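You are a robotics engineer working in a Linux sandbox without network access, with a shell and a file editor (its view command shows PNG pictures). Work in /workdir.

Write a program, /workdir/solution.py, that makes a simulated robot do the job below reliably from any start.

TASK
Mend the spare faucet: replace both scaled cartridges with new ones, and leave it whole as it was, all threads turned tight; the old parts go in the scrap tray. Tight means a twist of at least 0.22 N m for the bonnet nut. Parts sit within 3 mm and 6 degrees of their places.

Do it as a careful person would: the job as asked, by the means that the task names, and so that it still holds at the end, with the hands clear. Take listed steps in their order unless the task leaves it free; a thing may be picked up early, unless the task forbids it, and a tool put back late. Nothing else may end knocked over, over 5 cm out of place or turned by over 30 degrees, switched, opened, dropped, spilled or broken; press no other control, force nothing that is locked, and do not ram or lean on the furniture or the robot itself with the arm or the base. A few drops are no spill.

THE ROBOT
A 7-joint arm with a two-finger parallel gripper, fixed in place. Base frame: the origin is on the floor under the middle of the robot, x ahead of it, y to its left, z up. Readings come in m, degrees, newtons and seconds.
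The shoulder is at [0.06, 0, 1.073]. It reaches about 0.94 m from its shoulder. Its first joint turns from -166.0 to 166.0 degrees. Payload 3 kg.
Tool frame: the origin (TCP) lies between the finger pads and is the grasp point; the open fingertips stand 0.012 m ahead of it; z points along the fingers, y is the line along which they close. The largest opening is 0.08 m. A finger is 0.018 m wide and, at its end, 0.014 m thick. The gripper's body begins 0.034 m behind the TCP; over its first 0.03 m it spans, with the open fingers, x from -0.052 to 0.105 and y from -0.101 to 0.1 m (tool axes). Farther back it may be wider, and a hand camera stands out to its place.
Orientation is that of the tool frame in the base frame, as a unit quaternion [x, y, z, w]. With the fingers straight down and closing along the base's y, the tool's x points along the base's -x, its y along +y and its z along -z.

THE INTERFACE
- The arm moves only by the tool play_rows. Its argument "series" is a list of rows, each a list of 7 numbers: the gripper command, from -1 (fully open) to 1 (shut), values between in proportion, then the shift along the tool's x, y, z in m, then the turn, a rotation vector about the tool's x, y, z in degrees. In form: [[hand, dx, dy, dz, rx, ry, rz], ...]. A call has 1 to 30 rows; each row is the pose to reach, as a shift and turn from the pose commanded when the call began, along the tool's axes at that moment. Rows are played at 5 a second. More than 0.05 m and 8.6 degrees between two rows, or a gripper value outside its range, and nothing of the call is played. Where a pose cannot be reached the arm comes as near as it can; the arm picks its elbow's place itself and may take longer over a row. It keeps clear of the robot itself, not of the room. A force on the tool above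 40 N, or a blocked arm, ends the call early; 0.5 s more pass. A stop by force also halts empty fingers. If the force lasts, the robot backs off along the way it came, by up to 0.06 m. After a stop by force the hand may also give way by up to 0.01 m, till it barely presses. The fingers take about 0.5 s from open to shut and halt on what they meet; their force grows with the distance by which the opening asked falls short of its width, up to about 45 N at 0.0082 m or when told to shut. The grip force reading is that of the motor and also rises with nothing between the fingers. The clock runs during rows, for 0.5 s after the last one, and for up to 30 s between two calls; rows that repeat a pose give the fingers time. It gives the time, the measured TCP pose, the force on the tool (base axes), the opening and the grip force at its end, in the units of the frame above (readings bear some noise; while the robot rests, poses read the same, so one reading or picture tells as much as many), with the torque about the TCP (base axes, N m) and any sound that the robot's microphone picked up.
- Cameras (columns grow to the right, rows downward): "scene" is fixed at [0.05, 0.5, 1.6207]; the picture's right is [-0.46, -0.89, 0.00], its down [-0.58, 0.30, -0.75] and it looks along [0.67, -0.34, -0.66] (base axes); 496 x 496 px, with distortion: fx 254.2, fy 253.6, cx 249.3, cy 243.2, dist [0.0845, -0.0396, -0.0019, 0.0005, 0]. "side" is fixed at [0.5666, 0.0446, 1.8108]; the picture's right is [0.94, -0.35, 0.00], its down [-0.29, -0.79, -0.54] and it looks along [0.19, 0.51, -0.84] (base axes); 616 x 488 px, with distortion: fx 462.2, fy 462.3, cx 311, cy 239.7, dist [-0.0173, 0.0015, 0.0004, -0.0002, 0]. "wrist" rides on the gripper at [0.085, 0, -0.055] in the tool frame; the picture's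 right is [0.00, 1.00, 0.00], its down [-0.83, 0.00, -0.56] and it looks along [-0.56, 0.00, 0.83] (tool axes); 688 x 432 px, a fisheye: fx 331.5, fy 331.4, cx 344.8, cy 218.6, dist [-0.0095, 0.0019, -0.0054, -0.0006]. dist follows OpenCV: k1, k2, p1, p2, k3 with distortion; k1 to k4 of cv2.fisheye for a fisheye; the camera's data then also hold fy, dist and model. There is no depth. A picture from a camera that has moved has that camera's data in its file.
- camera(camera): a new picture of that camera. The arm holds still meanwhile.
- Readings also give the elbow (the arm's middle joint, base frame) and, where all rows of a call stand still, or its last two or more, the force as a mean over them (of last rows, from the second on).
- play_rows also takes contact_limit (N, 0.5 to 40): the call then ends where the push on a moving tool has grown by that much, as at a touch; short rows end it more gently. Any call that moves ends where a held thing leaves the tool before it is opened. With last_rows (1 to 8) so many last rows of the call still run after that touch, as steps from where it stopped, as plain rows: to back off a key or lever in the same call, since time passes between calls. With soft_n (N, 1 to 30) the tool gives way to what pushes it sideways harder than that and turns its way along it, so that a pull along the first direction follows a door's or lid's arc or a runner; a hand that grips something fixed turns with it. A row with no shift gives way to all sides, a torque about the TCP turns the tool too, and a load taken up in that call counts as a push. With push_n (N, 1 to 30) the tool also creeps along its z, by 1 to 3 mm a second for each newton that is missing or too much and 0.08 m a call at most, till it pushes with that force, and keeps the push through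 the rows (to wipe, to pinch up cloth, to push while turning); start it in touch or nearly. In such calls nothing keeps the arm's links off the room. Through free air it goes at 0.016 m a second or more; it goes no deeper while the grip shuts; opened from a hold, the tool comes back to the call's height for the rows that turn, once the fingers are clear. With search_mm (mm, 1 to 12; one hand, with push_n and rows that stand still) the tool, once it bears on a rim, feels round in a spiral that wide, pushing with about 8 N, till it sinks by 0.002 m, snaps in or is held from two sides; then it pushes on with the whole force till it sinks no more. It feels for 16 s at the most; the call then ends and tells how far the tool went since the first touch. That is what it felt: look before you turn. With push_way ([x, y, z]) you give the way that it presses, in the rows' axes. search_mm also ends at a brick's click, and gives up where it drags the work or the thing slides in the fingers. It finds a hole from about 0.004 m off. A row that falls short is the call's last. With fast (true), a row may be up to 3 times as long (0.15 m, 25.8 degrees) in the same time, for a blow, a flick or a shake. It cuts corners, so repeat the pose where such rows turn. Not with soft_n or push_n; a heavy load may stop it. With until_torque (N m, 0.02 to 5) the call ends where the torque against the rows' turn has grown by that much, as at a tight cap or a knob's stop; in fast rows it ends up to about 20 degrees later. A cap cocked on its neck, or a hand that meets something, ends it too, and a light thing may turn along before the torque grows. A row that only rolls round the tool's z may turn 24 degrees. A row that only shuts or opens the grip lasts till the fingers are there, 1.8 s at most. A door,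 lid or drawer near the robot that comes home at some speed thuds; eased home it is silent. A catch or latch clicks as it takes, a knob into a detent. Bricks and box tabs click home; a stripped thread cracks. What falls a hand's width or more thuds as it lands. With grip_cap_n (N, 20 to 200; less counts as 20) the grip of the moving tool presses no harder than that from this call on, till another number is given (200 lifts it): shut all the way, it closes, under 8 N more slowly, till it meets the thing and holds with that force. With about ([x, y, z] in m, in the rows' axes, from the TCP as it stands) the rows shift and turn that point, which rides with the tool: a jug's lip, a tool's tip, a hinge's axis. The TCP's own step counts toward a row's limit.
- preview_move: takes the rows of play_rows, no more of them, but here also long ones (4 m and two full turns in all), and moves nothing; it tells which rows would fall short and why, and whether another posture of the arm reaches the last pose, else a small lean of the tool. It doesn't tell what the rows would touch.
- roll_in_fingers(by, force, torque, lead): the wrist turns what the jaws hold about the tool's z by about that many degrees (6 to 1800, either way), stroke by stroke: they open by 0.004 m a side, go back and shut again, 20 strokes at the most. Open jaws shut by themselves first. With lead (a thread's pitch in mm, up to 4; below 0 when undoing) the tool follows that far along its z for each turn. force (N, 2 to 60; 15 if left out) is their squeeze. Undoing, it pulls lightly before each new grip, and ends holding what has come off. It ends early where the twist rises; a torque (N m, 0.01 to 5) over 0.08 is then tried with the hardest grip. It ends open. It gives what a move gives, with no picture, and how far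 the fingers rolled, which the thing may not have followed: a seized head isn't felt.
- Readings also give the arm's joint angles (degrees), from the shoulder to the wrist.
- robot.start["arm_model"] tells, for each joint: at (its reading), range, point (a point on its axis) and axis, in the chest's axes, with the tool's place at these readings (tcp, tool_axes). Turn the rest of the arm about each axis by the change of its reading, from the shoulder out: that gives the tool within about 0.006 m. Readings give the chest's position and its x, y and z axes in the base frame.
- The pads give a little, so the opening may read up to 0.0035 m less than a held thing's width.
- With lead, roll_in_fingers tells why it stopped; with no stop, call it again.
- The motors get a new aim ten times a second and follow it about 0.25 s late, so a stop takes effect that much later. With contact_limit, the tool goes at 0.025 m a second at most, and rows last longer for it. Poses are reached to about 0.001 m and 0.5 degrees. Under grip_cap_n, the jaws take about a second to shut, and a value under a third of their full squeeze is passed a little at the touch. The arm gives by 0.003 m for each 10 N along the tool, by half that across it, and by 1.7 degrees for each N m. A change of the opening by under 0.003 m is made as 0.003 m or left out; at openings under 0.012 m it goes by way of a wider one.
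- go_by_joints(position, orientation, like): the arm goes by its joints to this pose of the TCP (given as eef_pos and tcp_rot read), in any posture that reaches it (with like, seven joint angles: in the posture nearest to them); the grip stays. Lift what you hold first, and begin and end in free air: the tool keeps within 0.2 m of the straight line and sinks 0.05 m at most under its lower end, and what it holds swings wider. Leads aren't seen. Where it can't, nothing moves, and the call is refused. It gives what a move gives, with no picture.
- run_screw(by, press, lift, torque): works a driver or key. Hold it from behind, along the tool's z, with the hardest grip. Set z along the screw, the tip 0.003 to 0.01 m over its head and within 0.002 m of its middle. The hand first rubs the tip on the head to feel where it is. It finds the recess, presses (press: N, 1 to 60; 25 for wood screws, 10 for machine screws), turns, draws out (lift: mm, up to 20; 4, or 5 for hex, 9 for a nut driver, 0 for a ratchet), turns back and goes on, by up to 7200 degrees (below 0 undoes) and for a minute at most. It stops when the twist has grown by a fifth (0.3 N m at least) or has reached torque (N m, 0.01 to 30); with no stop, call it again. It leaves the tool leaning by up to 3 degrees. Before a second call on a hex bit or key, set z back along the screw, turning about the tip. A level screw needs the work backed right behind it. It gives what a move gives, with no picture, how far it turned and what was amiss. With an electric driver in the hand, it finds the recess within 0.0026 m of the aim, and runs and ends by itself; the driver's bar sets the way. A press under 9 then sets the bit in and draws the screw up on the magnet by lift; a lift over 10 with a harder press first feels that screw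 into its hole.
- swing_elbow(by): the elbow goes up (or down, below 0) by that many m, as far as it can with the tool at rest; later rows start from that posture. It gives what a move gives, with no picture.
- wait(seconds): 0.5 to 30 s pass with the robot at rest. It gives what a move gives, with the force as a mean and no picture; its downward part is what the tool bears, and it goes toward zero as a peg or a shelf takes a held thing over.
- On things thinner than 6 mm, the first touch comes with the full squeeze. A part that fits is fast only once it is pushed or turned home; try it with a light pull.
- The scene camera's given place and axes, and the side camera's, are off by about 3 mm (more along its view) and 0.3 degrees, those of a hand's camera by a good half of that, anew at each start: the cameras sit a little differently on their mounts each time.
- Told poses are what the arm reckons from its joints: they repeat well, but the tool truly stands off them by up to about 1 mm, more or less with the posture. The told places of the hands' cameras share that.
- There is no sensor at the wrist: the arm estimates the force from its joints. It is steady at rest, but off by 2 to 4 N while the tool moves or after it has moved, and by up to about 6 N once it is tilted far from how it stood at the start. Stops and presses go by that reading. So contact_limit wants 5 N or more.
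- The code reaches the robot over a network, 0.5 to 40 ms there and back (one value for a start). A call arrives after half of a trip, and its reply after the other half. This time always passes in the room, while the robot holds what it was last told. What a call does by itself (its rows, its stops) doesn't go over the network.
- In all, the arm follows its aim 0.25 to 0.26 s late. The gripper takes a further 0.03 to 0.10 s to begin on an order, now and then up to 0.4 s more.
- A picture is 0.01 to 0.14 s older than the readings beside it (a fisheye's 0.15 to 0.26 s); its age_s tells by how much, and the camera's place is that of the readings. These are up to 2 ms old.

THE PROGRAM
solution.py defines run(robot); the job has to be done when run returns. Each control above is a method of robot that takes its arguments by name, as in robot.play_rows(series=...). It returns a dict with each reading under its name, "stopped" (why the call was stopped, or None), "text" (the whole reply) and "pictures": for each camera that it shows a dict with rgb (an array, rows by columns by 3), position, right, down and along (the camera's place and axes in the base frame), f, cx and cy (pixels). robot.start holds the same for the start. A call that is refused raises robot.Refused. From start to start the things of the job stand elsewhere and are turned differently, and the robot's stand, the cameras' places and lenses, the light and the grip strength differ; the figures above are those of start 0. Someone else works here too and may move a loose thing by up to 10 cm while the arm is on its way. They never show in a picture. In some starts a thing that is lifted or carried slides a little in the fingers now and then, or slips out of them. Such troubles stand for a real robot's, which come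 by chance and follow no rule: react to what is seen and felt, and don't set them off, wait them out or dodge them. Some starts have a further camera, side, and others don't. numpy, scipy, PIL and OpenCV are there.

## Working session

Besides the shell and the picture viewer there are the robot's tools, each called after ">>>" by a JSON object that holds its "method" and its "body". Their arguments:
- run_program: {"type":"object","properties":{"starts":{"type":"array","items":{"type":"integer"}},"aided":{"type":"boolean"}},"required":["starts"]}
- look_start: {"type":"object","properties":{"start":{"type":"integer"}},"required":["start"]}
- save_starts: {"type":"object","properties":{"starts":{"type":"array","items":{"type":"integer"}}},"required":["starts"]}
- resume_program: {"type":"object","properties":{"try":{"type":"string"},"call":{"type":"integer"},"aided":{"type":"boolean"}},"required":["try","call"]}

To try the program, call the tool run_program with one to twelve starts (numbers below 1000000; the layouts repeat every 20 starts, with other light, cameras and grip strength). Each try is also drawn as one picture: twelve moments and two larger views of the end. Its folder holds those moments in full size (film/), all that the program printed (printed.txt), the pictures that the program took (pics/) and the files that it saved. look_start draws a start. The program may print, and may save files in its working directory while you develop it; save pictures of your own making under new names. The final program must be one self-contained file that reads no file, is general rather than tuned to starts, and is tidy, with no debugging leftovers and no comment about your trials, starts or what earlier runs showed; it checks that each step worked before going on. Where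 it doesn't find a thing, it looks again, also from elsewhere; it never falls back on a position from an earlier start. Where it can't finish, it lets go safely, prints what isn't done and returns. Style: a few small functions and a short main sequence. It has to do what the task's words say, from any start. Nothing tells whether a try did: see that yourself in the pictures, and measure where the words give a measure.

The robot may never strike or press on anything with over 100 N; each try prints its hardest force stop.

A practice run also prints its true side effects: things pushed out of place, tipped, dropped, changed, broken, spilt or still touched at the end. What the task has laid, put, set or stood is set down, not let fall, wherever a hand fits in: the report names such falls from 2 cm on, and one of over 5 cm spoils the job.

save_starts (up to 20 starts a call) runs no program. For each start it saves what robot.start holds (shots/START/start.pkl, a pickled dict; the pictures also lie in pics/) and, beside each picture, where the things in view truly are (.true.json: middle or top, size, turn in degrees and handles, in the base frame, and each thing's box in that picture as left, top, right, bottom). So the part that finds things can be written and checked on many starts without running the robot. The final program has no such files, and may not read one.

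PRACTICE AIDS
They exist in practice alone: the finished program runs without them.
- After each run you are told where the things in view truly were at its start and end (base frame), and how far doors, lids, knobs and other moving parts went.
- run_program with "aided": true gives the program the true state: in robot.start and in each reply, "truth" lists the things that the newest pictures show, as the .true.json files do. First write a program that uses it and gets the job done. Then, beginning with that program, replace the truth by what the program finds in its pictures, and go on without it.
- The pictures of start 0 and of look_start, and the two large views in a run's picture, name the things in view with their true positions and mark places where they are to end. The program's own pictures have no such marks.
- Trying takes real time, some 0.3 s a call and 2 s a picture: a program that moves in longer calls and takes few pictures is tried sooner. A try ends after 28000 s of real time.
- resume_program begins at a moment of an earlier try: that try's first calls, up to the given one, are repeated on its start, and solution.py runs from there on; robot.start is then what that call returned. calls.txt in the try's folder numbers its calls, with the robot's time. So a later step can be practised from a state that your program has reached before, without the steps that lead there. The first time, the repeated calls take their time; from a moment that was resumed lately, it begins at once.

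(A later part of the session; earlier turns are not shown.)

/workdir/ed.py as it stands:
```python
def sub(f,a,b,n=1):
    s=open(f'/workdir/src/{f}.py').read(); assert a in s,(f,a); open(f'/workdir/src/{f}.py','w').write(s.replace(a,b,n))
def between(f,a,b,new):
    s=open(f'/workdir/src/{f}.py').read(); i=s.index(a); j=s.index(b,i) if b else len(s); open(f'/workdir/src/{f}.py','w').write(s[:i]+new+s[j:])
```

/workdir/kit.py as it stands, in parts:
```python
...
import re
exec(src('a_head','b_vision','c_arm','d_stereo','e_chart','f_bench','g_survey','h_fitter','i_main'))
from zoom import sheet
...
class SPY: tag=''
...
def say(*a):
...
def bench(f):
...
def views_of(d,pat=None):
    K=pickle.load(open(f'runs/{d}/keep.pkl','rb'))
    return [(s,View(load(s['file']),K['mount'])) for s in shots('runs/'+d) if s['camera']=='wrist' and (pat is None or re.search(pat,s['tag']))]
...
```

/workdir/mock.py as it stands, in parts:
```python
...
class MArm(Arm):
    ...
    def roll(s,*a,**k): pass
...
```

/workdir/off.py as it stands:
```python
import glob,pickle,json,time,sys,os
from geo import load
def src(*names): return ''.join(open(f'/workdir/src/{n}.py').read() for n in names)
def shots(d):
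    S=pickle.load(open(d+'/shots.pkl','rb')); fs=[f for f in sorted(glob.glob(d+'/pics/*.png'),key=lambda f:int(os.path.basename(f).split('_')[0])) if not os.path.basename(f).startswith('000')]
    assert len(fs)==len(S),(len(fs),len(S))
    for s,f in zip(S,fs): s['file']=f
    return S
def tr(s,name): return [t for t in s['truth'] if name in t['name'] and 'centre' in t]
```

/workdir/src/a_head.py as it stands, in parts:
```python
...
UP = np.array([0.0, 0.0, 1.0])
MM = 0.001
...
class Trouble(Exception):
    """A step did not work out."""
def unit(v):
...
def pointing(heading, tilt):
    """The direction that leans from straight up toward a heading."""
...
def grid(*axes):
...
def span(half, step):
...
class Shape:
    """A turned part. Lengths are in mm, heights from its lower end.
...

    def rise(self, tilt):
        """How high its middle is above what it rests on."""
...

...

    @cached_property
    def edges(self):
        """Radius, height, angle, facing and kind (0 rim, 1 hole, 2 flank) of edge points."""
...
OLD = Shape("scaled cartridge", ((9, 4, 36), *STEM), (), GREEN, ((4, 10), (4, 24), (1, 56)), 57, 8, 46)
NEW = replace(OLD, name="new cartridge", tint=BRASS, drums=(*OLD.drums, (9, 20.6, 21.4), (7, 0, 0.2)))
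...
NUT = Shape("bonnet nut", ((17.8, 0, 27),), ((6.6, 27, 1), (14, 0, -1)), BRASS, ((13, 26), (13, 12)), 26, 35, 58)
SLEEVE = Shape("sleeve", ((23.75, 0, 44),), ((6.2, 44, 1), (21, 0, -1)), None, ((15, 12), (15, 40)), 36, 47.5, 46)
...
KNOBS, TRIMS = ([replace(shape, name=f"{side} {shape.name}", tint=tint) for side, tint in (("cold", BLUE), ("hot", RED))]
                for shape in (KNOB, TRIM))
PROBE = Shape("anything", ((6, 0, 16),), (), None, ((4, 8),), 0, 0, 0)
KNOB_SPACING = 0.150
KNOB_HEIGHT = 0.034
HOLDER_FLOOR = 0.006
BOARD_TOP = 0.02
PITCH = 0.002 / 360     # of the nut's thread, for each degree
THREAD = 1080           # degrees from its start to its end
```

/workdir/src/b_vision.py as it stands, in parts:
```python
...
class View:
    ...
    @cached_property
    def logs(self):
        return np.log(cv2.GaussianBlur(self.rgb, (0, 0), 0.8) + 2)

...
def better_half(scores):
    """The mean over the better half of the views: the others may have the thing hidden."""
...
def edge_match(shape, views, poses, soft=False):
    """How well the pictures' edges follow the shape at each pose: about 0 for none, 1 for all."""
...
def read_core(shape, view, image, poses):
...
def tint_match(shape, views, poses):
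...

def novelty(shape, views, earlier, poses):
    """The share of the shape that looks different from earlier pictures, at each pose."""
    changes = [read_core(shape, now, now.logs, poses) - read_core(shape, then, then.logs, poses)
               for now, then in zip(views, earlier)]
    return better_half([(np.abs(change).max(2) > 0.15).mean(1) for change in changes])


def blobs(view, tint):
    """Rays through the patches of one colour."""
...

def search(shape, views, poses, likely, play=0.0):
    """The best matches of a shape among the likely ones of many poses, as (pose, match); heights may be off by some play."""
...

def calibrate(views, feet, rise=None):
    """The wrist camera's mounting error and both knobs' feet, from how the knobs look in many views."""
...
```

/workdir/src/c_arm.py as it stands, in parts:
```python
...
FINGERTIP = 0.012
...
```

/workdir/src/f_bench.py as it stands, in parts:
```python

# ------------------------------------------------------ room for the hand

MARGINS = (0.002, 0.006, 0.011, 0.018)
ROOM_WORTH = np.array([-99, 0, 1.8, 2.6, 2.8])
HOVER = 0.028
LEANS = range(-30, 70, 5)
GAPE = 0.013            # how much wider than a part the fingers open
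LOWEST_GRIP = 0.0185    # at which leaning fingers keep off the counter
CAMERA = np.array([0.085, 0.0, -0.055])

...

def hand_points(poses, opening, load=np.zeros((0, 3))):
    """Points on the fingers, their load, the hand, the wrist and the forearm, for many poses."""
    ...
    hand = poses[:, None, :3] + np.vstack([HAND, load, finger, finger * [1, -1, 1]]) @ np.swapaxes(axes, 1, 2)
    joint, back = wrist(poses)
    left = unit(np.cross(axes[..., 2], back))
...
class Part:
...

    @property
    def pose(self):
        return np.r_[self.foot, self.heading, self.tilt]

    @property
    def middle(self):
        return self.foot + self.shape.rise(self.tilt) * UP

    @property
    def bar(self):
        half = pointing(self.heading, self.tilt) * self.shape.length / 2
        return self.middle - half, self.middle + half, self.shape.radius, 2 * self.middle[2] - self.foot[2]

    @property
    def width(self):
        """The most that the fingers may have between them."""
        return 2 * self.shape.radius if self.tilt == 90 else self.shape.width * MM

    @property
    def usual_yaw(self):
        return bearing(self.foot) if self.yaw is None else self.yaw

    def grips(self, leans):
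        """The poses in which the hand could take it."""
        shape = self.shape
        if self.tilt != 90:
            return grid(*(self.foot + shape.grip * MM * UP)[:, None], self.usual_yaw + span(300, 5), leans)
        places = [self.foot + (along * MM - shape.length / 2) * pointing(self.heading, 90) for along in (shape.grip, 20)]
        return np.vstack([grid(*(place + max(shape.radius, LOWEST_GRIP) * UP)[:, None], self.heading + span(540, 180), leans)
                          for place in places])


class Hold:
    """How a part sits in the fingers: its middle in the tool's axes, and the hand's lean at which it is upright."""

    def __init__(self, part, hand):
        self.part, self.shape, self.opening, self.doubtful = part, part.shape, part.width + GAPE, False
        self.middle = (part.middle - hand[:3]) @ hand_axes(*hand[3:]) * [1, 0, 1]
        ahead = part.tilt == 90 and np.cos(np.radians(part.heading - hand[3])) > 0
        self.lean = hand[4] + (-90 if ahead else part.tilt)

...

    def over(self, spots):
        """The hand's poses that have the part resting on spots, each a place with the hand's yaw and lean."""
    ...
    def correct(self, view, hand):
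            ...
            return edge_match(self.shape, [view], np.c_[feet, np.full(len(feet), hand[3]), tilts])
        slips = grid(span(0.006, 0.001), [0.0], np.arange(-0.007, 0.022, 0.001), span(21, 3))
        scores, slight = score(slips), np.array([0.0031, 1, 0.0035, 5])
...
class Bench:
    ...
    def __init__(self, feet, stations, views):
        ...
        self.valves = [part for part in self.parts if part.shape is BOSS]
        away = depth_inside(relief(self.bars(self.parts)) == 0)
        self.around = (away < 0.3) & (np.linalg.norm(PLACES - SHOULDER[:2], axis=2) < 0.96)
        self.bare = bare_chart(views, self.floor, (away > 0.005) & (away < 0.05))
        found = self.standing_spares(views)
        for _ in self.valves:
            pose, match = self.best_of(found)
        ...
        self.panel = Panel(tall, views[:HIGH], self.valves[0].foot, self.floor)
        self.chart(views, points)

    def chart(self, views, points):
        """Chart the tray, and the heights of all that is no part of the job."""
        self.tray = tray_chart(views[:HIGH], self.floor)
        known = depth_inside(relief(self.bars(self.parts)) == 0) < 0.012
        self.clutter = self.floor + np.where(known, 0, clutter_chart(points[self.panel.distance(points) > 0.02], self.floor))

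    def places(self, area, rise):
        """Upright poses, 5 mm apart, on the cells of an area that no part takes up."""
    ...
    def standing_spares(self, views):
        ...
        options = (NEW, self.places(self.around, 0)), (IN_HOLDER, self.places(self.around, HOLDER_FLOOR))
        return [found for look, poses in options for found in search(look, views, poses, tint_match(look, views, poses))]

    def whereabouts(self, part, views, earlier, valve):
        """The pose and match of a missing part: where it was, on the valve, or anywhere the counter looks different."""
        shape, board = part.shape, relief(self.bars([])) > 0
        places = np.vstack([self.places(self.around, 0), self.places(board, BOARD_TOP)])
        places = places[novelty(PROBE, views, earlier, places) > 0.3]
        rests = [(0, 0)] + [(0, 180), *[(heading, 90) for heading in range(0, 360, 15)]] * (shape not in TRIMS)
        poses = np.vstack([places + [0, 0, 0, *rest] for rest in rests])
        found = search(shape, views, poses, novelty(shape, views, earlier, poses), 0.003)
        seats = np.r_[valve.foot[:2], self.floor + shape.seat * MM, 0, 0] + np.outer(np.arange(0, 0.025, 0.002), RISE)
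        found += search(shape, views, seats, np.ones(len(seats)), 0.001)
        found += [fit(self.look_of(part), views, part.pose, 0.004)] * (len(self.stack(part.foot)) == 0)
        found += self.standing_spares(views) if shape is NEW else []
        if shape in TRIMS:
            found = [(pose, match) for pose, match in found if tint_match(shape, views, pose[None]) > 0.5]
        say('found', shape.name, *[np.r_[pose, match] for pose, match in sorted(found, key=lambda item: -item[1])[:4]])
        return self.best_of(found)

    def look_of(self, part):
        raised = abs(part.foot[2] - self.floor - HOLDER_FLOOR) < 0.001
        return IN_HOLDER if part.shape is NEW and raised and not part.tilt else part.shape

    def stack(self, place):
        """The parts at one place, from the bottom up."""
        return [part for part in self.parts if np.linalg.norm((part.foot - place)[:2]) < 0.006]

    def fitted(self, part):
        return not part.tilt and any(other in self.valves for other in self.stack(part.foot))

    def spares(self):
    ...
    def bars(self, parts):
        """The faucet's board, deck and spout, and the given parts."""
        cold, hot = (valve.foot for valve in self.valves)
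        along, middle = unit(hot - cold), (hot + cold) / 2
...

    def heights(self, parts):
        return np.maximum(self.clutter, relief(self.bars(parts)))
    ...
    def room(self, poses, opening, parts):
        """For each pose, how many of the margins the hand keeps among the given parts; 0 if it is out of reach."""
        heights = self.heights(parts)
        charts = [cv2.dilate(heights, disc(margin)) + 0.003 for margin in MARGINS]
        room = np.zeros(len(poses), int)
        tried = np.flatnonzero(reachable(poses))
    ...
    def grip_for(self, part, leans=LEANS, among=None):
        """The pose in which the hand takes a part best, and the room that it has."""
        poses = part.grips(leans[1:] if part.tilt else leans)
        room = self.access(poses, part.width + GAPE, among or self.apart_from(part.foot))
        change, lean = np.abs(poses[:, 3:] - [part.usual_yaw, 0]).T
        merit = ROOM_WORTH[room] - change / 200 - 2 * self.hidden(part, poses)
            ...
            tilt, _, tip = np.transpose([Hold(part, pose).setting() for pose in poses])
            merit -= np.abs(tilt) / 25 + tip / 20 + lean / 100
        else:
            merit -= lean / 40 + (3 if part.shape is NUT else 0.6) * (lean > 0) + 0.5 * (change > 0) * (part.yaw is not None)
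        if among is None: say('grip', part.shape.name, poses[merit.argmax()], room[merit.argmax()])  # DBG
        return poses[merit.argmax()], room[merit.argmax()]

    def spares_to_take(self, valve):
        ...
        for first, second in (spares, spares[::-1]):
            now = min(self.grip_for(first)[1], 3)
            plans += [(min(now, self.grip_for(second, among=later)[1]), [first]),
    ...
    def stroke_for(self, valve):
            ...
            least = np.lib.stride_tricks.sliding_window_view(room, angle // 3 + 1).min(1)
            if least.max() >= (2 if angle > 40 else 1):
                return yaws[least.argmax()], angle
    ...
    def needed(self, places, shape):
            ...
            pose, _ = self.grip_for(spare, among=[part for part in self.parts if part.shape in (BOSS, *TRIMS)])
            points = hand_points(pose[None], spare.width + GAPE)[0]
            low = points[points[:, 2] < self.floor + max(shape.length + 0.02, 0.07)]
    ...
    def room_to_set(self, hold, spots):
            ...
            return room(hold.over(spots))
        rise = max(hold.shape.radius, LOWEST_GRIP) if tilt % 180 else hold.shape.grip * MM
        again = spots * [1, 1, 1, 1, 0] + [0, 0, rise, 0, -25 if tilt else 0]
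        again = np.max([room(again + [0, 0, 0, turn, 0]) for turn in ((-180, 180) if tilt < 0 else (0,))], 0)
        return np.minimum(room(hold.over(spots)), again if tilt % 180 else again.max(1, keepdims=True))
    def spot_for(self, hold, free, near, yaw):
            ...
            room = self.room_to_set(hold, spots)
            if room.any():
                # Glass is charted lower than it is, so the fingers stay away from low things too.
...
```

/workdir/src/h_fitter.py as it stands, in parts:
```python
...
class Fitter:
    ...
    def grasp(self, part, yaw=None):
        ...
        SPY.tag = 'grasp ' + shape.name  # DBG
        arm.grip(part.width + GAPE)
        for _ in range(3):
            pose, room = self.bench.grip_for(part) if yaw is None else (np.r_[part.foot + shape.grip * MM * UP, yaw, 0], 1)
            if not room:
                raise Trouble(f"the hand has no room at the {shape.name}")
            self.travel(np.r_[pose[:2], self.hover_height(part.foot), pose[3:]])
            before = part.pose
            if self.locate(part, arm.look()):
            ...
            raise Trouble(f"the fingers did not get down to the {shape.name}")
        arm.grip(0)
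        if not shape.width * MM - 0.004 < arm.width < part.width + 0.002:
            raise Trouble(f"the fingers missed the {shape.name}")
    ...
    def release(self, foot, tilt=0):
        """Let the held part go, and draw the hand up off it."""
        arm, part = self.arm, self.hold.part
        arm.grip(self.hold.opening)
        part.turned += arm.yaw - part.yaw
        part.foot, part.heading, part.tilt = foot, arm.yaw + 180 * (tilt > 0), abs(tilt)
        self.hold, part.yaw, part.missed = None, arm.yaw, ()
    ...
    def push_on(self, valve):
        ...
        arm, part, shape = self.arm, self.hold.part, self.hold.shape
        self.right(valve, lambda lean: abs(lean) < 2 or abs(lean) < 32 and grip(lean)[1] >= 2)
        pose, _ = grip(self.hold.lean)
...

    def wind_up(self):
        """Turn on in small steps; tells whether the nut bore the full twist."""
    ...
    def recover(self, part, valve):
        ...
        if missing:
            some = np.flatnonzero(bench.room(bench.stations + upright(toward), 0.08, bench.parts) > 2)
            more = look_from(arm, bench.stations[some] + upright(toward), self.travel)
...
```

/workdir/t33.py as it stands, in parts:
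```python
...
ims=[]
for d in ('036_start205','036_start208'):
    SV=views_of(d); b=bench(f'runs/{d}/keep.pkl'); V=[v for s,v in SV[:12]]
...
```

View /workdir/v/a.png

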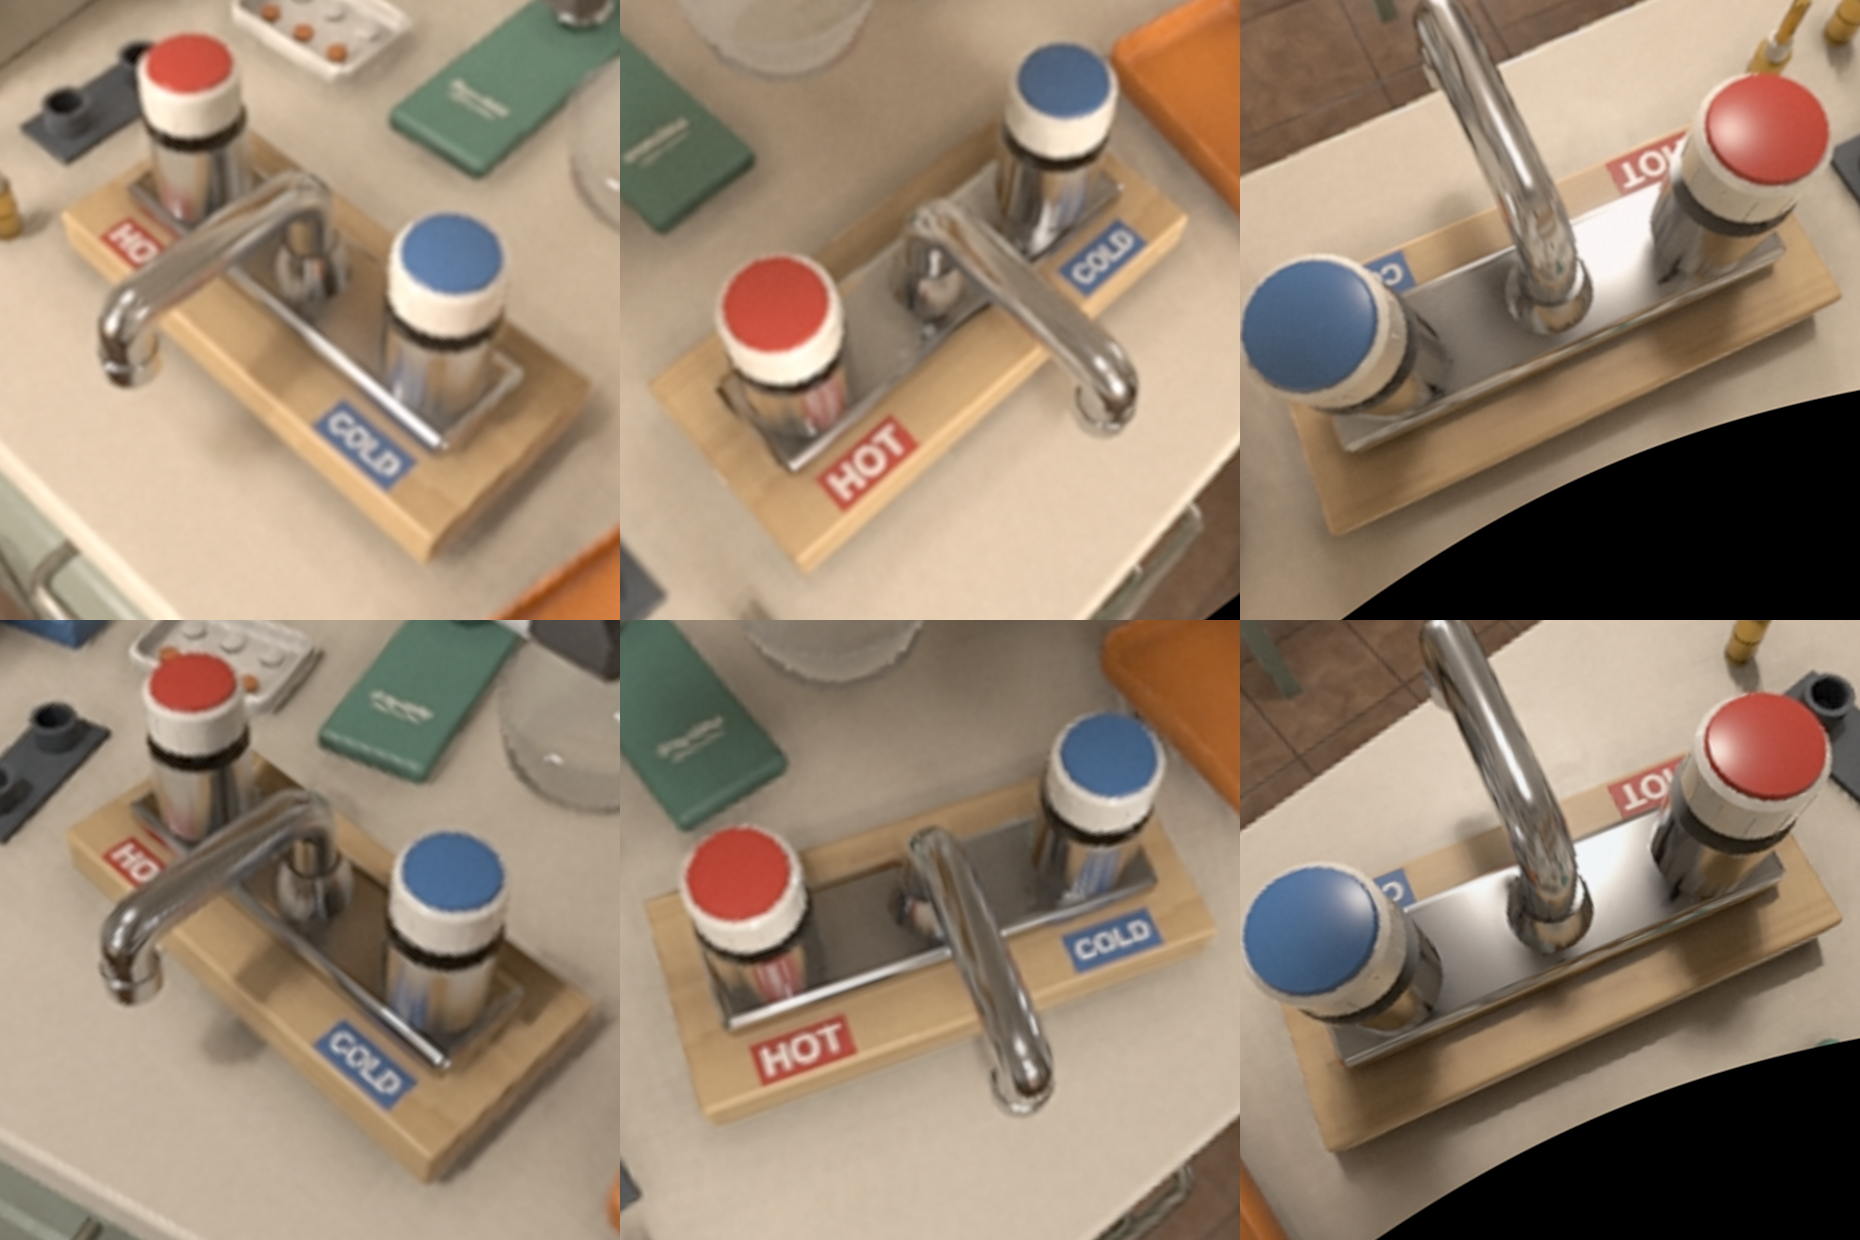

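```bash
cd /workdir; cp -r src src_036; python3 - <<'EOF'
from ed import *
sub('a_head','BOARD_TOP = 0.02\n','BOARD_TOP, DECK_TOP = 0.030, 0.046\n')
# --- search takes a scoring function
between('b_vision','def search(','def calibrate(','''def search(score, poses, likely, play=0.0):
    """The best matches among the likely ones of many poses, as (pose, match); heights may be off by some play."""
    poses, likely, found = poses[likely > 0.4], likely[likely > 0.4], []
    scores = score(poses, soft=True) * likely if len(poses) else []
    while len(poses) and len(found) < 5:
        best = poses[scores.argmax()]
        found.append(climb(score, best, [0.002, 0.002, play, 6 * (best[4] == 90), 0], 3))
        apart = np.linalg.norm((poses - best) / [0.02, 0.02, 0.02, 60, 60], axis=1) > 1
        poses, scores = poses[apart], scores[apart]
    return found


''')
sub('f_bench','''MARGINS = (0.002, 0.006, 0.011, 0.018)
ROOM_WORTH = np.array([-99, 0, 1.8, 2.6, 2.8])
''','''NO_ROOM, SCANT, TIGHT, FAIR, GOOD, AMPLE = range(6)
MARGINS = (0.002, 0.002, 0.006, 0.011, 0.018)
ROOM_WORTH = np.array([-99, -4, 0, 1.8, 2.6, 2.8])
''')
sub('f_bench','''LOWEST_GRIP = 0.0185    # at which leaning fingers keep off the counter
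''','')
between('f_bench','def hand_points(','    joint, back = wrist(poses)','''FINGER = np.vstack([box((-10, 10), (0, 14), (-8, 12)), box((-10, 10), (0, 26), (-34, -16))])


def lowest_grip(lean):
    """The height at which leaning fingers just keep off the counter."""
    return 0.0035 + FINGERTIP * np.cos(np.radians(lean)) + 0.01 * np.abs(np.sin(np.radians(lean)))


def hand_points(poses, opening, load=np.zeros((0, 3))):
    """Points on the fingers, their load, the hand, the wrist and the forearm, for many poses."""
    finger = FINGER + [0, opening / 2, 0]
    axes = hand_axes(poses[:, 3], poses[:, 4])
    hand = poses[:, None, :3] + np.vstack([HAND, load, finger, finger * [1, -1, 1]]) @ np.swapaxes(axes, 1, 2)
''')
between('f_bench','''    @property
    def width(self):''','''    def over(self, spots):''','''    @property
    def usual_yaw(self):
        return bearing(self.foot) if self.yaw is None else self.yaw

    def by_ends(self, yaw):
        """Whether a hand at this yaw takes it by its two ends."""
        return (self.tilt == 90) & (np.abs(np.sin(np.radians(self.heading - yaw))) > 0.7)

    def opening(self, yaw):
        """How wide a hand at this yaw opens for it."""
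        lying = self.shape.length if self.by_ends(yaw) else 2 * self.shape.radius
        return min(GAPE + (lying if self.tilt == 90 else self.shape.width * MM), 0.08)

    def grips(self, leans):
        """The poses in which the hand could take it, in sets that share their opening."""
        shape = self.shape
        if self.tilt != 90:
            return [grid(*(self.foot + shape.grip * MM * UP)[:, None], self.usual_yaw + span(300, 5), leans)]

        def lying(heights, turn, leans):
            along, aside, yaw, lean = grid(np.multiply(heights, MM), [0, 0.004, -0.004], self.heading + turn + span(540, 180), leans).T
            shifts = np.c_[along - shape.length / 2, aside, np.maximum(shape.radius, lowest_grip(lean))]
            return np.c_[self.foot + shifts @ [pointing(self.heading, 90), pointing(self.heading + 90, 90), UP], yaw, lean]
        return [lying([shape.grip, 20], 0, leans), lying([shape.length / MM / 2], 90, [0])]


class Hold:
    """How a part sits in the fingers: its middle in the tool's axes, and the hand's lean at which it is upright."""

    def __init__(self, part, hand):
        self.part, self.shape, self.opening, self.doubtful = part, part.shape, part.opening(hand[3]), False
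        self.middle = (part.middle - hand[:3]) @ hand_axes(*hand[3:]) * [1, 0, 1]
        self.swivel = 90 * part.by_ends(hand[3])
        ahead = part.tilt == 90 and np.cos(np.radians(part.heading - hand[3] - self.swivel)) > 0
        self.lean = hand[4] + (-90 if ahead else part.tilt)

    def points(self):
        """Points on the part's two ends, in the tool's axes."""
        end, half = ball(self.shape.radius, 30) * [1, 1, 0], self.shape.length / 2 * UP
        swivel = Rotation.from_euler("z", self.swivel, degrees=True)
        return self.middle + swivel.apply(np.vstack([end - half, end + half]) @ hand_axes(0, self.lean))

''')
sub('f_bench','''        slips = grid(span(0.006, 0.001), [0.0],''','''        if self.swivel:
            return
        slips = grid(span(0.006, 0.001), [0.0],''')
sub('f_bench','''        self.chart(views, points)

''','''        self.clutter = np.inf
        self.chart(views, points)

''')
between('f_bench','''        known = depth_inside(relief(self.bars(self.parts)) == 0) < 0.012''','''    def places(''','''        away = depth_inside(relief(self.bars(self.parts)) == 0)
        clutter = self.floor + clutter_chart(points[self.panel.distance(points) > 0.02], self.floor) * (away > 0.012)
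        self.clutter = np.where(away < 0.035, np.minimum(self.clutter, clutter), clutter)    # stereo smears a part's edges

''')
between('f_bench','''        return [found for look, poses in options''','''    def look_of(''','''        return [found for look, poses in options
                for found in search(partial(edge_match, look, views), poses, tint_match(look, views, poses))]

    def strays(self, shape, views, earlier):
        """Where a shape shows, at rest in any way, that the earlier pictures do not have there; as (pose, match)."""
        def score(poses, soft=False):
            return edge_match(shape, views, poses, soft) - edge_match(shape, earlier, poses, soft).clip(0)
        places = [self.places(self.around & ~self.bare, rise) for rise in (0.012, BOARD_TOP, DECK_TOP)]
        places = np.vstack([self.places(self.around, 0), *places])
        places = places[novelty(PROBE, views, earlier, places) > 0.3]
        rests = [(0, 0)] + [(0, 180), *[(heading, 90) for heading in range(0, 360, 15)]] * (shape not in TRIMS)
        poses = np.vstack([places + [0, 0, 0, *rest] for rest in rests])
        if shape.tint and shape not in KNOBS:
            poses = poses[tint_match(shape, views, poses) > 0.3]
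        return search(score, poses, novelty(shape, views, earlier, poses), 0.003)

    def whereabouts(self, part, views, earlier, valve):
        """The pose and match of a missing part: where it was, on the valve, or anywhere else."""
        shape = part.shape
        seats = np.r_[valve.foot[:2], self.floor + shape.seat * MM, 0, 0] + np.outer(np.arange(0, 0.025, 0.002), RISE)
        found = search(partial(edge_match, shape, views), seats, np.ones(len(seats)), 0.001)
        found += [fit(self.look_of(part), views, part.pose, 0.004)] * (len(self.stack(part.foot)) == 0)
        found += self.strays(shape, views, earlier)
        found += self.standing_spares(views) if shape is NEW else []
        if shape in TRIMS:
            found = [(pose, match) for pose, match in found if tint_match(shape, views, pose[None]) > 0.5]
        say('found', shape.name, *[np.r_[pose, match] for pose, match in sorted(found, key=lambda item: -item[1])[:4]])
        return self.best_of(found)

''')
between('f_bench','''        cold, hot = (valve.foot for valve in self.valves)''','''    def heights(''','''        def slab(length, width, top):
            rows = middle + np.outer(np.linspace(0.008 - width, width - 0.008, 8), back)
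            return [(row - (length - 0.008) * along, row + (length - 0.008) * along, 0.008, self.floor + top) for row in rows]
        cold, hot = (valve.foot for valve in self.valves)
        along, middle = unit(hot - cold), (hot + cold) / 2
        back = np.cross(along, UP)
        return [*slab(0.125, 0.055, BOARD_TOP), *slab(0.102, 0.028, DECK_TOP), (middle, middle, 0.02, self.floor + 0.075),
                (middle, middle - 0.105 * back, 0.013, self.floor + 0.118), *[part.bar for part in parts]]

''')
sub('f_bench','''        """For each pose, how many of the margins the hand keeps among the given parts; 0 if it is out of reach."""
        heights = self.heights(parts)
        charts = [cv2.dilate(heights, disc(margin)) + 0.003 for margin in MARGINS]
''','''        """The hand's room at each pose among the given parts; scant if it is there only without the chart's blur."""
        heights, trimmed = self.heights(parts), np.maximum(cv2.erode(self.clutter, disc(0.007)), relief(self.bars(parts)))
        charts = [trimmed, *[cv2.dilate(heights, disc(margin)) + 0.003 for margin in MARGINS[1:]]]
''')
sub('f_bench','''        poses = part.grips(leans[1:] if part.tilt else leans)
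        room = self.access(poses, part.width + GAPE, among or self.apart_from(part.foot))
''','''        sets = part.grips(leans[1:] if part.tilt else leans)
        room = np.concatenate([self.access(some, part.opening(some[0, 3]), among or self.apart_from(part.foot)) for some in sets])
        poses = np.vstack(sets)
''')
sub('f_bench','''merit -= np.abs(tilt) / 25 + tip / 20 + lean / 100''','''merit -= np.abs(tilt) / 25 + tip / 20 + lean / 100 + part.by_ends(poses[:, 3])''')
sub('f_bench','''        if among is None: say('grip', part.shape.name, poses[merit.argmax()], room[merit.argmax()])  # DBG
''','')
sub('h_fitter','''            if not room:
''','''            say('grip', shape.name, pose, room, 'part', part.pose)
            if not room:
''')
sub('f_bench','min(self.grip_for(first)[1], 3)','min(self.grip_for(first)[1], GOOD)')
sub('f_bench','least.max() >= (2 if angle > 40 else 1)','least.max() >= (FAIR if angle > 40 else TIGHT)')
sub('f_bench','hand_points(pose[None], spare.width + GAPE)[0]','hand_points(pose[None], spare.opening(pose[3]))[0]')
sub('f_bench','''        rise = max(hold.shape.radius, LOWEST_GRIP) if tilt % 180 else hold.shape.grip * MM
        again = spots * [1, 1, 1, 1, 0] + [0, 0, rise, 0, -25 if tilt else 0]
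''','''        rise = max(hold.shape.radius, lowest_grip(25)) if tilt % 180 else hold.shape.grip * MM
        again = spots * [1, 1, 1, 1, 0] + [0, 0, rise, hold.swivel, -25 if tilt else 0]
''')
sub('f_bench','''            if room.any():''','''            if room.max() >= TIGHT:''')
sub('h_fitter','''        arm.grip(part.width + GAPE)
        for _ in range(3):
''','''        for _ in range(3):
''')
sub('h_fitter','yaw, 0], 1)','yaw, 0], TIGHT)')
sub('h_fitter','''            self.travel(np.r_[pose[:2], self.hover_height(part.foot), pose[3:]])
            before''','''            arm.grip(part.opening(pose[3]))
            self.travel(np.r_[pose[:2], self.hover_height(part.foot), pose[3:]])
            before''')
sub('h_fitter','''        arm.grip(0)
        if not shape.width * MM - 0.004 < arm.width < part.width + 0.002:''','''        arm.grip(0)
        if not min(shape.width * MM, shape.length) - 0.004 < arm.width < part.opening(pose[3]) - 0.008:''')
sub('h_fitter','''        arm, part = self.arm, self.hold.part
        arm.grip(self.hold.opening)''','''        arm, part = self.arm, self.hold.part
        arm.grip(self.hold.opening)''')
sub('h_fitter','arm.yaw + 180 * (tilt > 0), abs(tilt)','arm.yaw + self.hold.swivel + 180 * (tilt > 0), abs(tilt)')
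sub('h_fitter','grip(lean)[1] >= 2','grip(lean)[1] >= FAIR')
sub('h_fitter','0.08, bench.parts) > 2)','0.08, bench.parts) >= GOOD)')
between('h_fitter','    def wind_up(','    # ------','''    def wind_up(self, idle, last_yaw):
        """Turn on in small steps, past a corner of the nut if the fingers slip; tells whether it bore the full twist."""
        arm, twists = self.arm, [0]
        while len(twists) < 18 and arm.yaw > last_yaw:
            arm.roll(2)
            twists.append(arm.reply["moment"][2] - idle)
            if np.mean(twists[-2:]) > FULL_TWIST or twists[-1] > 1.4 * FULL_TWIST:
                say('wind', idle, np.array(twists[1:]), 'tight')
                arm.roll(-1)
                return True
        say('wind', idle, np.array(twists[1:]))
        return False

    def screw_on(self, valve):
        """Set the held nut on its thread, run it down and tighten it."""
        arm = self.arm
        self.right(valve, lambda lean: abs(lean) < 2)
        yaw, angle = self.bench.stroke_for(valve.foot)
        self.offer(valve, yaw + angle, 6, 0.007)
        SPY.tag = 'screw'  # DBG
        turned, tight, idle = 0, False, []
        while not tight and turned < 1800:
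            if turned:
                arm.regrip(arm.yaw - yaw - angle)
            idle.append(arm.reply["moment"][2])
            start, near = arm.yaw, turned + angle > THREAD - 100
            turn = start - yaw - 8 * near
            stopped = arm.roll(turn, turn * PITCH, step=5 if near else 22, until_torque=0.25 if near else 0.45)
            tight = stopped and self.wind_up(np.median(idle), yaw)
            turned += max(start - arm.yaw, 1)
        say('turned', turned, arm.reply['moment'])
        self.release(self.seat_on(valve))
        if not tight or turned < THREAD - 360:
            raise Trouble("the nut did not run down its thread")

''')
sub('a_head','''THREAD = 1080           # degrees from its start to its end
''','''THREAD = 1080           # degrees from its start to its end
FULL_TWIST = 0.4        # N m; tight is 0.22, and the reading is rough
''')
EOF
grep -n "\.width\b" src/f_bench.py src/h_fitter.py | cut -c1-170; cat > t34.py <<'EOF'
from kit import *
LOUD[0]=True
d='036_start205'; SV=views_of(d); b=bench(f'runs/{d}/keep.pkl'); b.views=[v for s,v in SV[:12]]
R=[(s,v) for s,v in SV if s['tag']=='recover']
P=b.parts; fl=b.floor
trim=P[3]; trim.foot=np.array([.412,.311,fl]); nut=P[2]; nut.foot=np.array([.6,.25,fl]); 
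P[1].foot=np.array([.517,.154,fl]); P[5].foot=np.array([.473,.183,fl]); P[8].foot=P[0].foot.copy(); P[9].foot=P[4].foot.copy()
f=Fitter(None,b)
for k in (0,1):
    V=[v for s,v in R[12*k:12*k+12]]; b.parts.remove(nut); t=time.time()
    print(f.find(nut,V,b.views,P[0]),nut.pose,time.time()-t)
b.chart(V,surface_points(V[:8])); t=time.time(); print(b.grip_for(nut),time.time()-t)
EOF
python3 t34.py
```

```text
src/f_bench.py:91:        return min(GAPE + (lying if self.tilt == 90 else self.shape.width * MM), 0.08)
src/f_bench.py:331:        room = self.room(grid(*at[:, None], yaws, [0]), NUT.width * MM + GAPE, self.apart_from(valve))
src/h_fitter.py:13:        return self.hold is not None and self.hold.part not in self.bench.parts and self.arm.width > 0.004
src/h_fitter.py:17:        self.arm.move(*self.bench.route(self.arm.pose, within_reach(pose), self.arm.width, load))
src/h_fitter.py:55:        if not min(shape.width * MM, shape.length) - 0.004 < arm.width < part.opening(pose[3]) - 0.008:
src/h_fitter.py:276:        arm.grip(max(arm.opening, arm.width + GAPE))
    found bonnet nut [  0.629   0.379   0.859 308.25   90.      0.638] [  0.626   0.38    0.862 129.75   90.      0.532] [ 0.628  0.378  0.86  36.    90.     0.42 ] [  0.63    0.378   0.858 210.     90.      0.403]
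True [  0.629   0.379   0.86  308.25   90.   ] 88.36605715751648
    found bonnet nut [  0.626   0.38    0.863 309.75   90.      0.67 ] [  0.628   0.379   0.86  309.25   90.      0.661] [  0.626   0.38    0.862 129.     90.      0.55 ] [ 0.628  0.378  0.859 28.5   90.     0.429]
True [  0.626   0.38    0.86  309.75   90.   ] 62.64655351638794
(array([  0.623,   0.377,   0.878, 219.75 ,   0.   ]), np.int64(3)) 0.6727604866027832
```

```bash
cd /workdir; python3 -m cProfile -s cumtime t34.py 2>&1 | grep -v "^ *$" | head -32 | cut -c1-150
```

```text
    found bonnet nut [  0.629   0.379   0.859 308.25   90.      0.638] [  0.626   0.38    0.862 129.75   90.      0.532] [ 0.628  0.378  0.86  36.    
True [  0.629   0.379   0.86  308.25   90.   ] 86.56018424034119
    found bonnet nut [  0.626   0.38    0.863 309.75   90.      0.67 ] [  0.628   0.379   0.86  309.25   90.      0.661] [  0.626   0.38    0.862 129.
True [  0.626   0.38    0.86  309.75   90.   ] 65.16772961616516
(array([  0.623,   0.377,   0.878, 219.75 ,   0.   ]), np.int64(3)) 0.9163844585418701
         14059088 function calls (14042792 primitive calls) in 179.925 seconds
   Ordered by: cumulative time
   ncalls  tottime  percall  cumtime  percall filename:lineno(function)
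    516/1    0.055    0.000  179.927  179.927 {built-in method builtins.exec}
        1    0.002    0.002  179.927  179.927 t34.py:1(<module>)
        2    0.000    0.000  151.728   75.864 <string>:1409(find)
        2    0.000    0.000  151.728   75.864 <string>:854(whereabouts)
        2    0.046    0.023  149.426   74.713 <string>:841(strays)
     2808    2.267    0.001  132.714    0.047 <string>:39(in_batches)
        2    0.027    0.014   70.084   35.042 <string>:235(tint_match)
      224    0.021    0.000   69.015    0.308 <string>:216(edge_match)
     3552    0.343    0.000   68.687    0.019 <string>:218(score)
        4    0.024    0.006   68.585   17.146 <string>:302(search)
       82    0.002    0.000   66.730    0.814 <string>:843(score)
      120    0.001    0.000   63.769    0.531 <string>:224(read_core)
    12228    6.158    0.001   61.508    0.005 <string>:226(read)
     3552   26.363    0.007   60.413    0.017 <string>:189(outline)
    19348   46.666    0.002   50.295    0.003 <string>:143(project)
        1    4.801    4.801   20.966   20.966 <string>:495(surface_points)
       32   16.222    0.507   16.227    0.507 <string>:185(has_tint)
   143059    5.151    0.000   12.573    0.000 numeric.py:1556(cross)
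     5312   12.555    0.002   12.555    0.002 {warpAffine}
        4    0.161    0.040   12.418    3.104 <string>:240(novelty)
    15796    0.143    0.000   11.239    0.001 <string>:160(read)
    15796   10.358    0.001   10.358    0.001 {remap}
     3552    3.030    0.001    7.502    0.002 <string>:205(agreement)
    64850    7.086    0.000    7.234    0.000 shape_base.py:380(stack)
```

```bash
cd /workdir; python3 - <<'EOF'
from ed import *
sub('f_bench','''        rests = [(0, 0)] + [(0, 180)''','''        if shape in (NUT, OLD, NEW):
            places = places[tint_match(replace(PROBE, tint=shape.tint), views, places) > 0.4]
        rests = [(0, 0)] + [(0, 180)''')
sub('f_bench','''        if shape.tint and shape not in KNOBS:
            poses = poses[tint_match(shape, views, poses) > 0.3]
''','')
sub('f_bench','''        return search(score, poses, novelty''','''        say('candidates', len(places), len(poses))
        return search(score, poses, novelty''')
EOF
python3 t34.py; cat > t35.py <<'EOF'
from kit import *
LOUD[0]=True
# sleeve / knob search cost and false matches where none is lying about
d='036_start205'; SV=views_of(d); b=bench(f'runs/{d}/keep.pkl'); b.views=[v for s,v in SV[:12]]
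R=[(s,v) for s,v in SV if s['tag']=='recover']; V=[v for s,v in R[:12]]
P=b.parts; fl=b.floor
trim=P[3]; trim.foot=np.array([.412,.311,fl]); nut=P[2]; nut.foot=np.array([.626,.38,fl]); nut.tilt=90; nut.heading=310
P[1].foot=np.array([.517,.154,fl]); P[5].foot=np.array([.473,.183,fl]); P[8].foot=P[0].foot.copy(); P[9].foot=P[4].foot.copy()
b.parts.remove(trim); f=Fitter(None,b)
for p in (trim,Part(SLEEVE,trim.foot),Part(KNOBS[0],trim.foot)):
    t=time.time(); print(b.whereabouts(p,V,b.views,P[0]),time.time()-t)
EOF
python3 t35.py
```

```text
    candidates 1486 38636
    found bonnet nut [  0.629   0.379   0.859 308.25   90.      0.638] [  0.626   0.38    0.862 129.75   90.      0.532] [ 0.628  0.378  0.86  36.    90.     0.42 ] [  0.63    0.378   0.858 210.     90.      0.403]
True [  0.629   0.379   0.86  308.25   90.   ] 37.20781636238098
    candidates 1343 34918
    found bonnet nut [  0.626   0.38    0.863 309.75   90.      0.67 ] [  0.628   0.379   0.86  309.25   90.      0.661] [  0.626   0.38    0.862 129.     90.      0.55 ] [ 0.628  0.378  0.859 28.5   90.     0.429]
True [  0.626   0.38    0.86  309.75   90.   ] 27.56725311279297
(array([  0.623,   0.377,   0.878, 219.75 ,   0.   ]), np.int64(3)) 0.591315746307373
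Still running in the background as job /tmp/bash_jobs.1000/5772679f377d (pid 8721).
```

```bash
cd /workdir; cat /tmp/bash_jobs.1000/5772679f377d/stdout | tail -n +8; kill -- -$(cat /tmp/bash_jobs.1000/5772679f377d/pid); cat > t36.py <<'EOF'
from kit import *
d='036_start205'; SV=views_of(d); b=bench(f'runs/{d}/keep.pkl'); E=[v for s,v in SV[:12]]
R=[(s,v) for s,v in SV if s['tag']=='recover']; V=[v for s,v in R[:12]]
ims=[]
for i in (1,5,7,8,10,11):
    print(i,(V[i].eye-E[i].eye)*1000, np.degrees(Rotation.from_matrix(V[i].axes@E[i].axes.T).magnitude()))
    ims.append(np.uint8(np.clip(128+400*(V[i].logs-E[i].logs),0,255))[:,:,::-1])
sheet(ims,3)
pl=b.places(b.around,0); n=novelty(PROBE,V,E,pl); print(len(pl),[(t,(n>t).sum()) for t in (.3,.5,.7,.9)])
EOF
python3 t36.py
```

```text
1 [ 1.401 -0.497  0.397] 0.20919225567250396
5 [ 0.489 -0.609  0.683] 0.6425884433017498
7 [ 0.305 -0.182  0.084] 0.6057828746133215
8 [-0.103 -0.409  0.006] 0.30340091778684103
10 [0.101 0.496 0.791] 0.2713618351804926
11 [ 0.791  0.399 -0.497] 0.28901316599337645
20313 [(0.3, np.int64(11055)), (0.5, np.int64(4959)), (0.7, np.int64(2070)), (0.9, np.int64(1013))]
```

View /workdir/v/a.png

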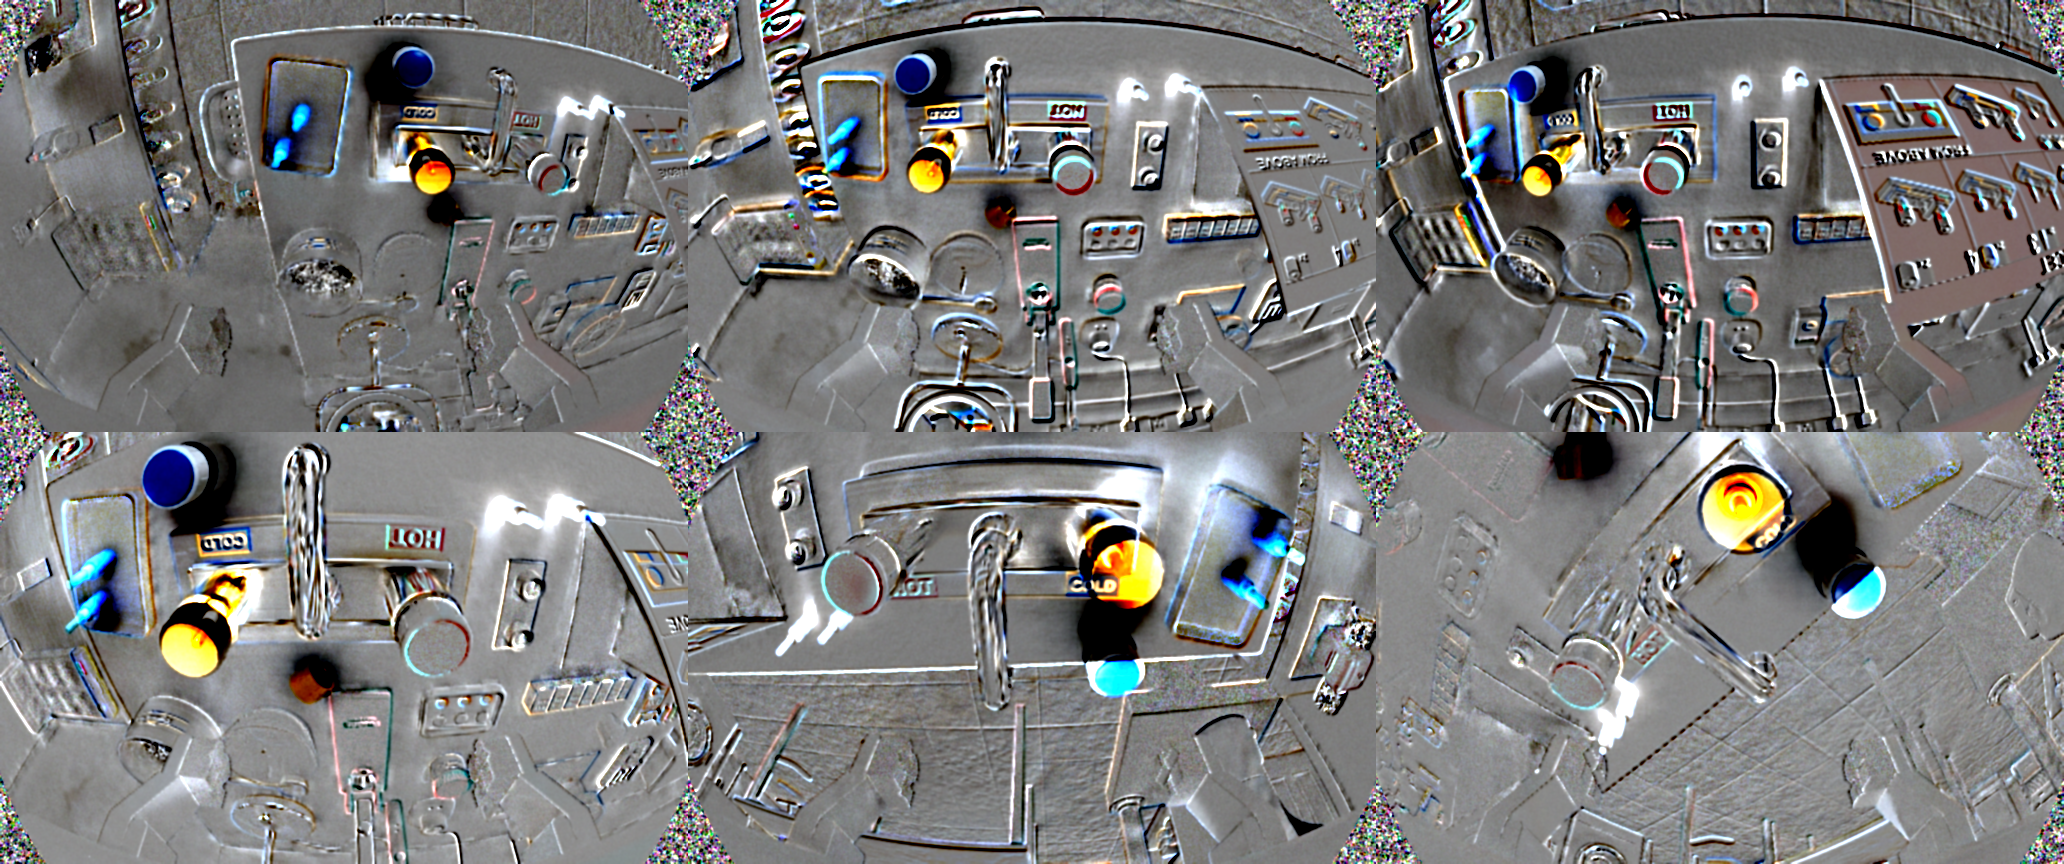

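```bash
cd /workdir; python3 - <<'EOF'
from ed import *
sub('a_head','''PROBE = Shape("anything", ((6, 0, 16),), (), None, ((4, 8),), 0, 0, 0)
''','')
sub('a_head','''    def rise(self, tilt):''','''    @property
    def kernel(self):
        """A standing shape that lies inside this one, whichever way that rests."""
        half = min(self.radius, self.length / 2) / MM
        return replace(self, drums=((half, 0, 2 * half),), core=((0.7 * half, half), (0.3 * half, half)))

    def rise(self, tilt):''')
sub('b_vision','np.log(cv2.GaussianBlur(self.rgb, (0, 0), 0.8) + 2)','np.log(cv2.GaussianBlur(self.rgb, (0, 0), 0.8) + 2)')
between('b_vision','def novelty(','def blobs(','''def novelty(shape, views, earlier, poses):
    """The share of the shape that looks different from earlier pictures, at each pose."""
    changes = [np.log((read_core(shape, now, now.smooth, poses) + 25) / (read_core(shape, then, then.smooth, poses) + 25))
               for now, then in zip(views, earlier)]
    return better_half([(np.abs(change).max(2) > 0.13).mean(1) for change in changes])


''')
between('b_vision','''    def logs(self):''','''    @cached_property
    def sharp''','''    def smooth(self):
        return cv2.GaussianBlur(self.rgb, (0, 0), 0.8)

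    @cached_property
    def chroma(self):
        return np.log((self.smooth[..., ::2] + 2) / (self.smooth[..., 1:2] + 2))

''')
between('f_bench','''        places = places[novelty(PROBE''','''        rests = [''','''        for measure in [lambda some: novelty(shape.kernel, views, earlier, some)]:
            pass
''')
sub('f_bench','''        for measure in [lambda some: novelty(shape.kernel, views, earlier, some)]:
            pass
''','''        likely = novelty(shape.kernel, views, earlier, places)
        places, likely = places[likely > 0.5], likely[likely > 0.5]
        if shape in (NUT, OLD, NEW):
            likely = likely * tint_match(shape.kernel, views, places)
        say('likely', [(t, (likely > t).sum()) for t in (.3, .5, .7, .8, .9)])
        places = places[np.argsort(-likely)[:500]]
''')
EOF
grep -n "logs" src/*.py; python3 t34.py; timeout 400 python3 t35.py
```

```text
    likely [(0.3, np.int64(460)), (0.5, np.int64(171)), (0.7, np.int64(73)), (0.8, np.int64(49)), (0.9, np.int64(27))]
    candidates 500 13000
    found bonnet nut [  0.629   0.379   0.859 308.25   90.      0.638] [  0.626   0.38    0.862 129.75   90.      0.532] [ 0.628  0.378  0.86  36.    90.     0.42 ] [  0.63    0.378   0.858 210.     90.      0.403]
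True [  0.629   0.379   0.86  308.25   90.   ] 19.786274909973145
    likely [(0.3, np.int64(532)), (0.5, np.int64(211)), (0.7, np.int64(76)), (0.8, np.int64(46)), (0.9, np.int64(27))]
    candidates 500 13000
    found bonnet nut [  0.626   0.38    0.863 309.75   90.      0.67 ] [  0.628   0.379   0.86  309.25   90.      0.661] [  0.626   0.38    0.862 129.     90.      0.55 ] [ 0.628  0.378  0.859 28.5   90.     0.429]
True [  0.626   0.38    0.86  309.75   90.   ] 19.326483726501465
(array([  0.623,   0.377,   0.878, 219.75 ,   0.   ]), np.int64(3)) 0.9315190315246582
    likely [(0.3, np.int64(5461)), (0.5, np.int64(5461)), (0.7, np.int64(2805)), (0.8, np.int64(1979)), (0.9, np.int64(1126))]
    candidates 500 500
    found cold knob and sleeve [0.413 0.31  0.86  0.    0.    0.662] [0.413 0.31  0.86  0.    0.    0.634] [0.411 0.316 0.871 0.    0.    0.393] [0.42  0.301 0.859 0.    0.    0.232]
(array([0.413, 0.31 , 0.86 , 0.   , 0.   ]), np.float64(0.662398259401538)) 10.069895267486572
    likely [(0.3, np.int64(5577)), (0.5, np.int64(5577)), (0.7, np.int64(2878)), (0.8, np.int64(2070)), (0.9, np.int64(1213))]
    candidates 500 13000
    found sleeve [  0.415   0.311   0.877   0.    180.      0.454] [0.415 0.311 0.868 0.    0.    0.4  ] [0.416 0.312 0.86  0.    0.    0.368] [  0.417   0.301   0.875   0.    180.      0.34 ]
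(array([  0.415,   0.311,   0.877,   0.   , 180.   ]), np.float64(0.45430674614151534)) 23.277674674987793
    likely [(0.3, np.int64(6305)), (0.5, np.int64(6305)), (0.7, np.int64(3181)), (0.8, np.int64(2434)), (0.9, np.int64(1658))]
    candidates 500 13000
    found cold knob [0.412 0.309 0.873 0.    0.    0.409] [0.416 0.308 0.86  0.    0.    0.358] [  0.487   0.171   0.859 213.     90.      0.356] [  0.424   0.315   0.859   0.    180.      0.28 ]
(array([0.412, 0.309, 0.873, 0.   , 0.   ]), np.float64(0.40947940070589167)) 23.504858255386353
```

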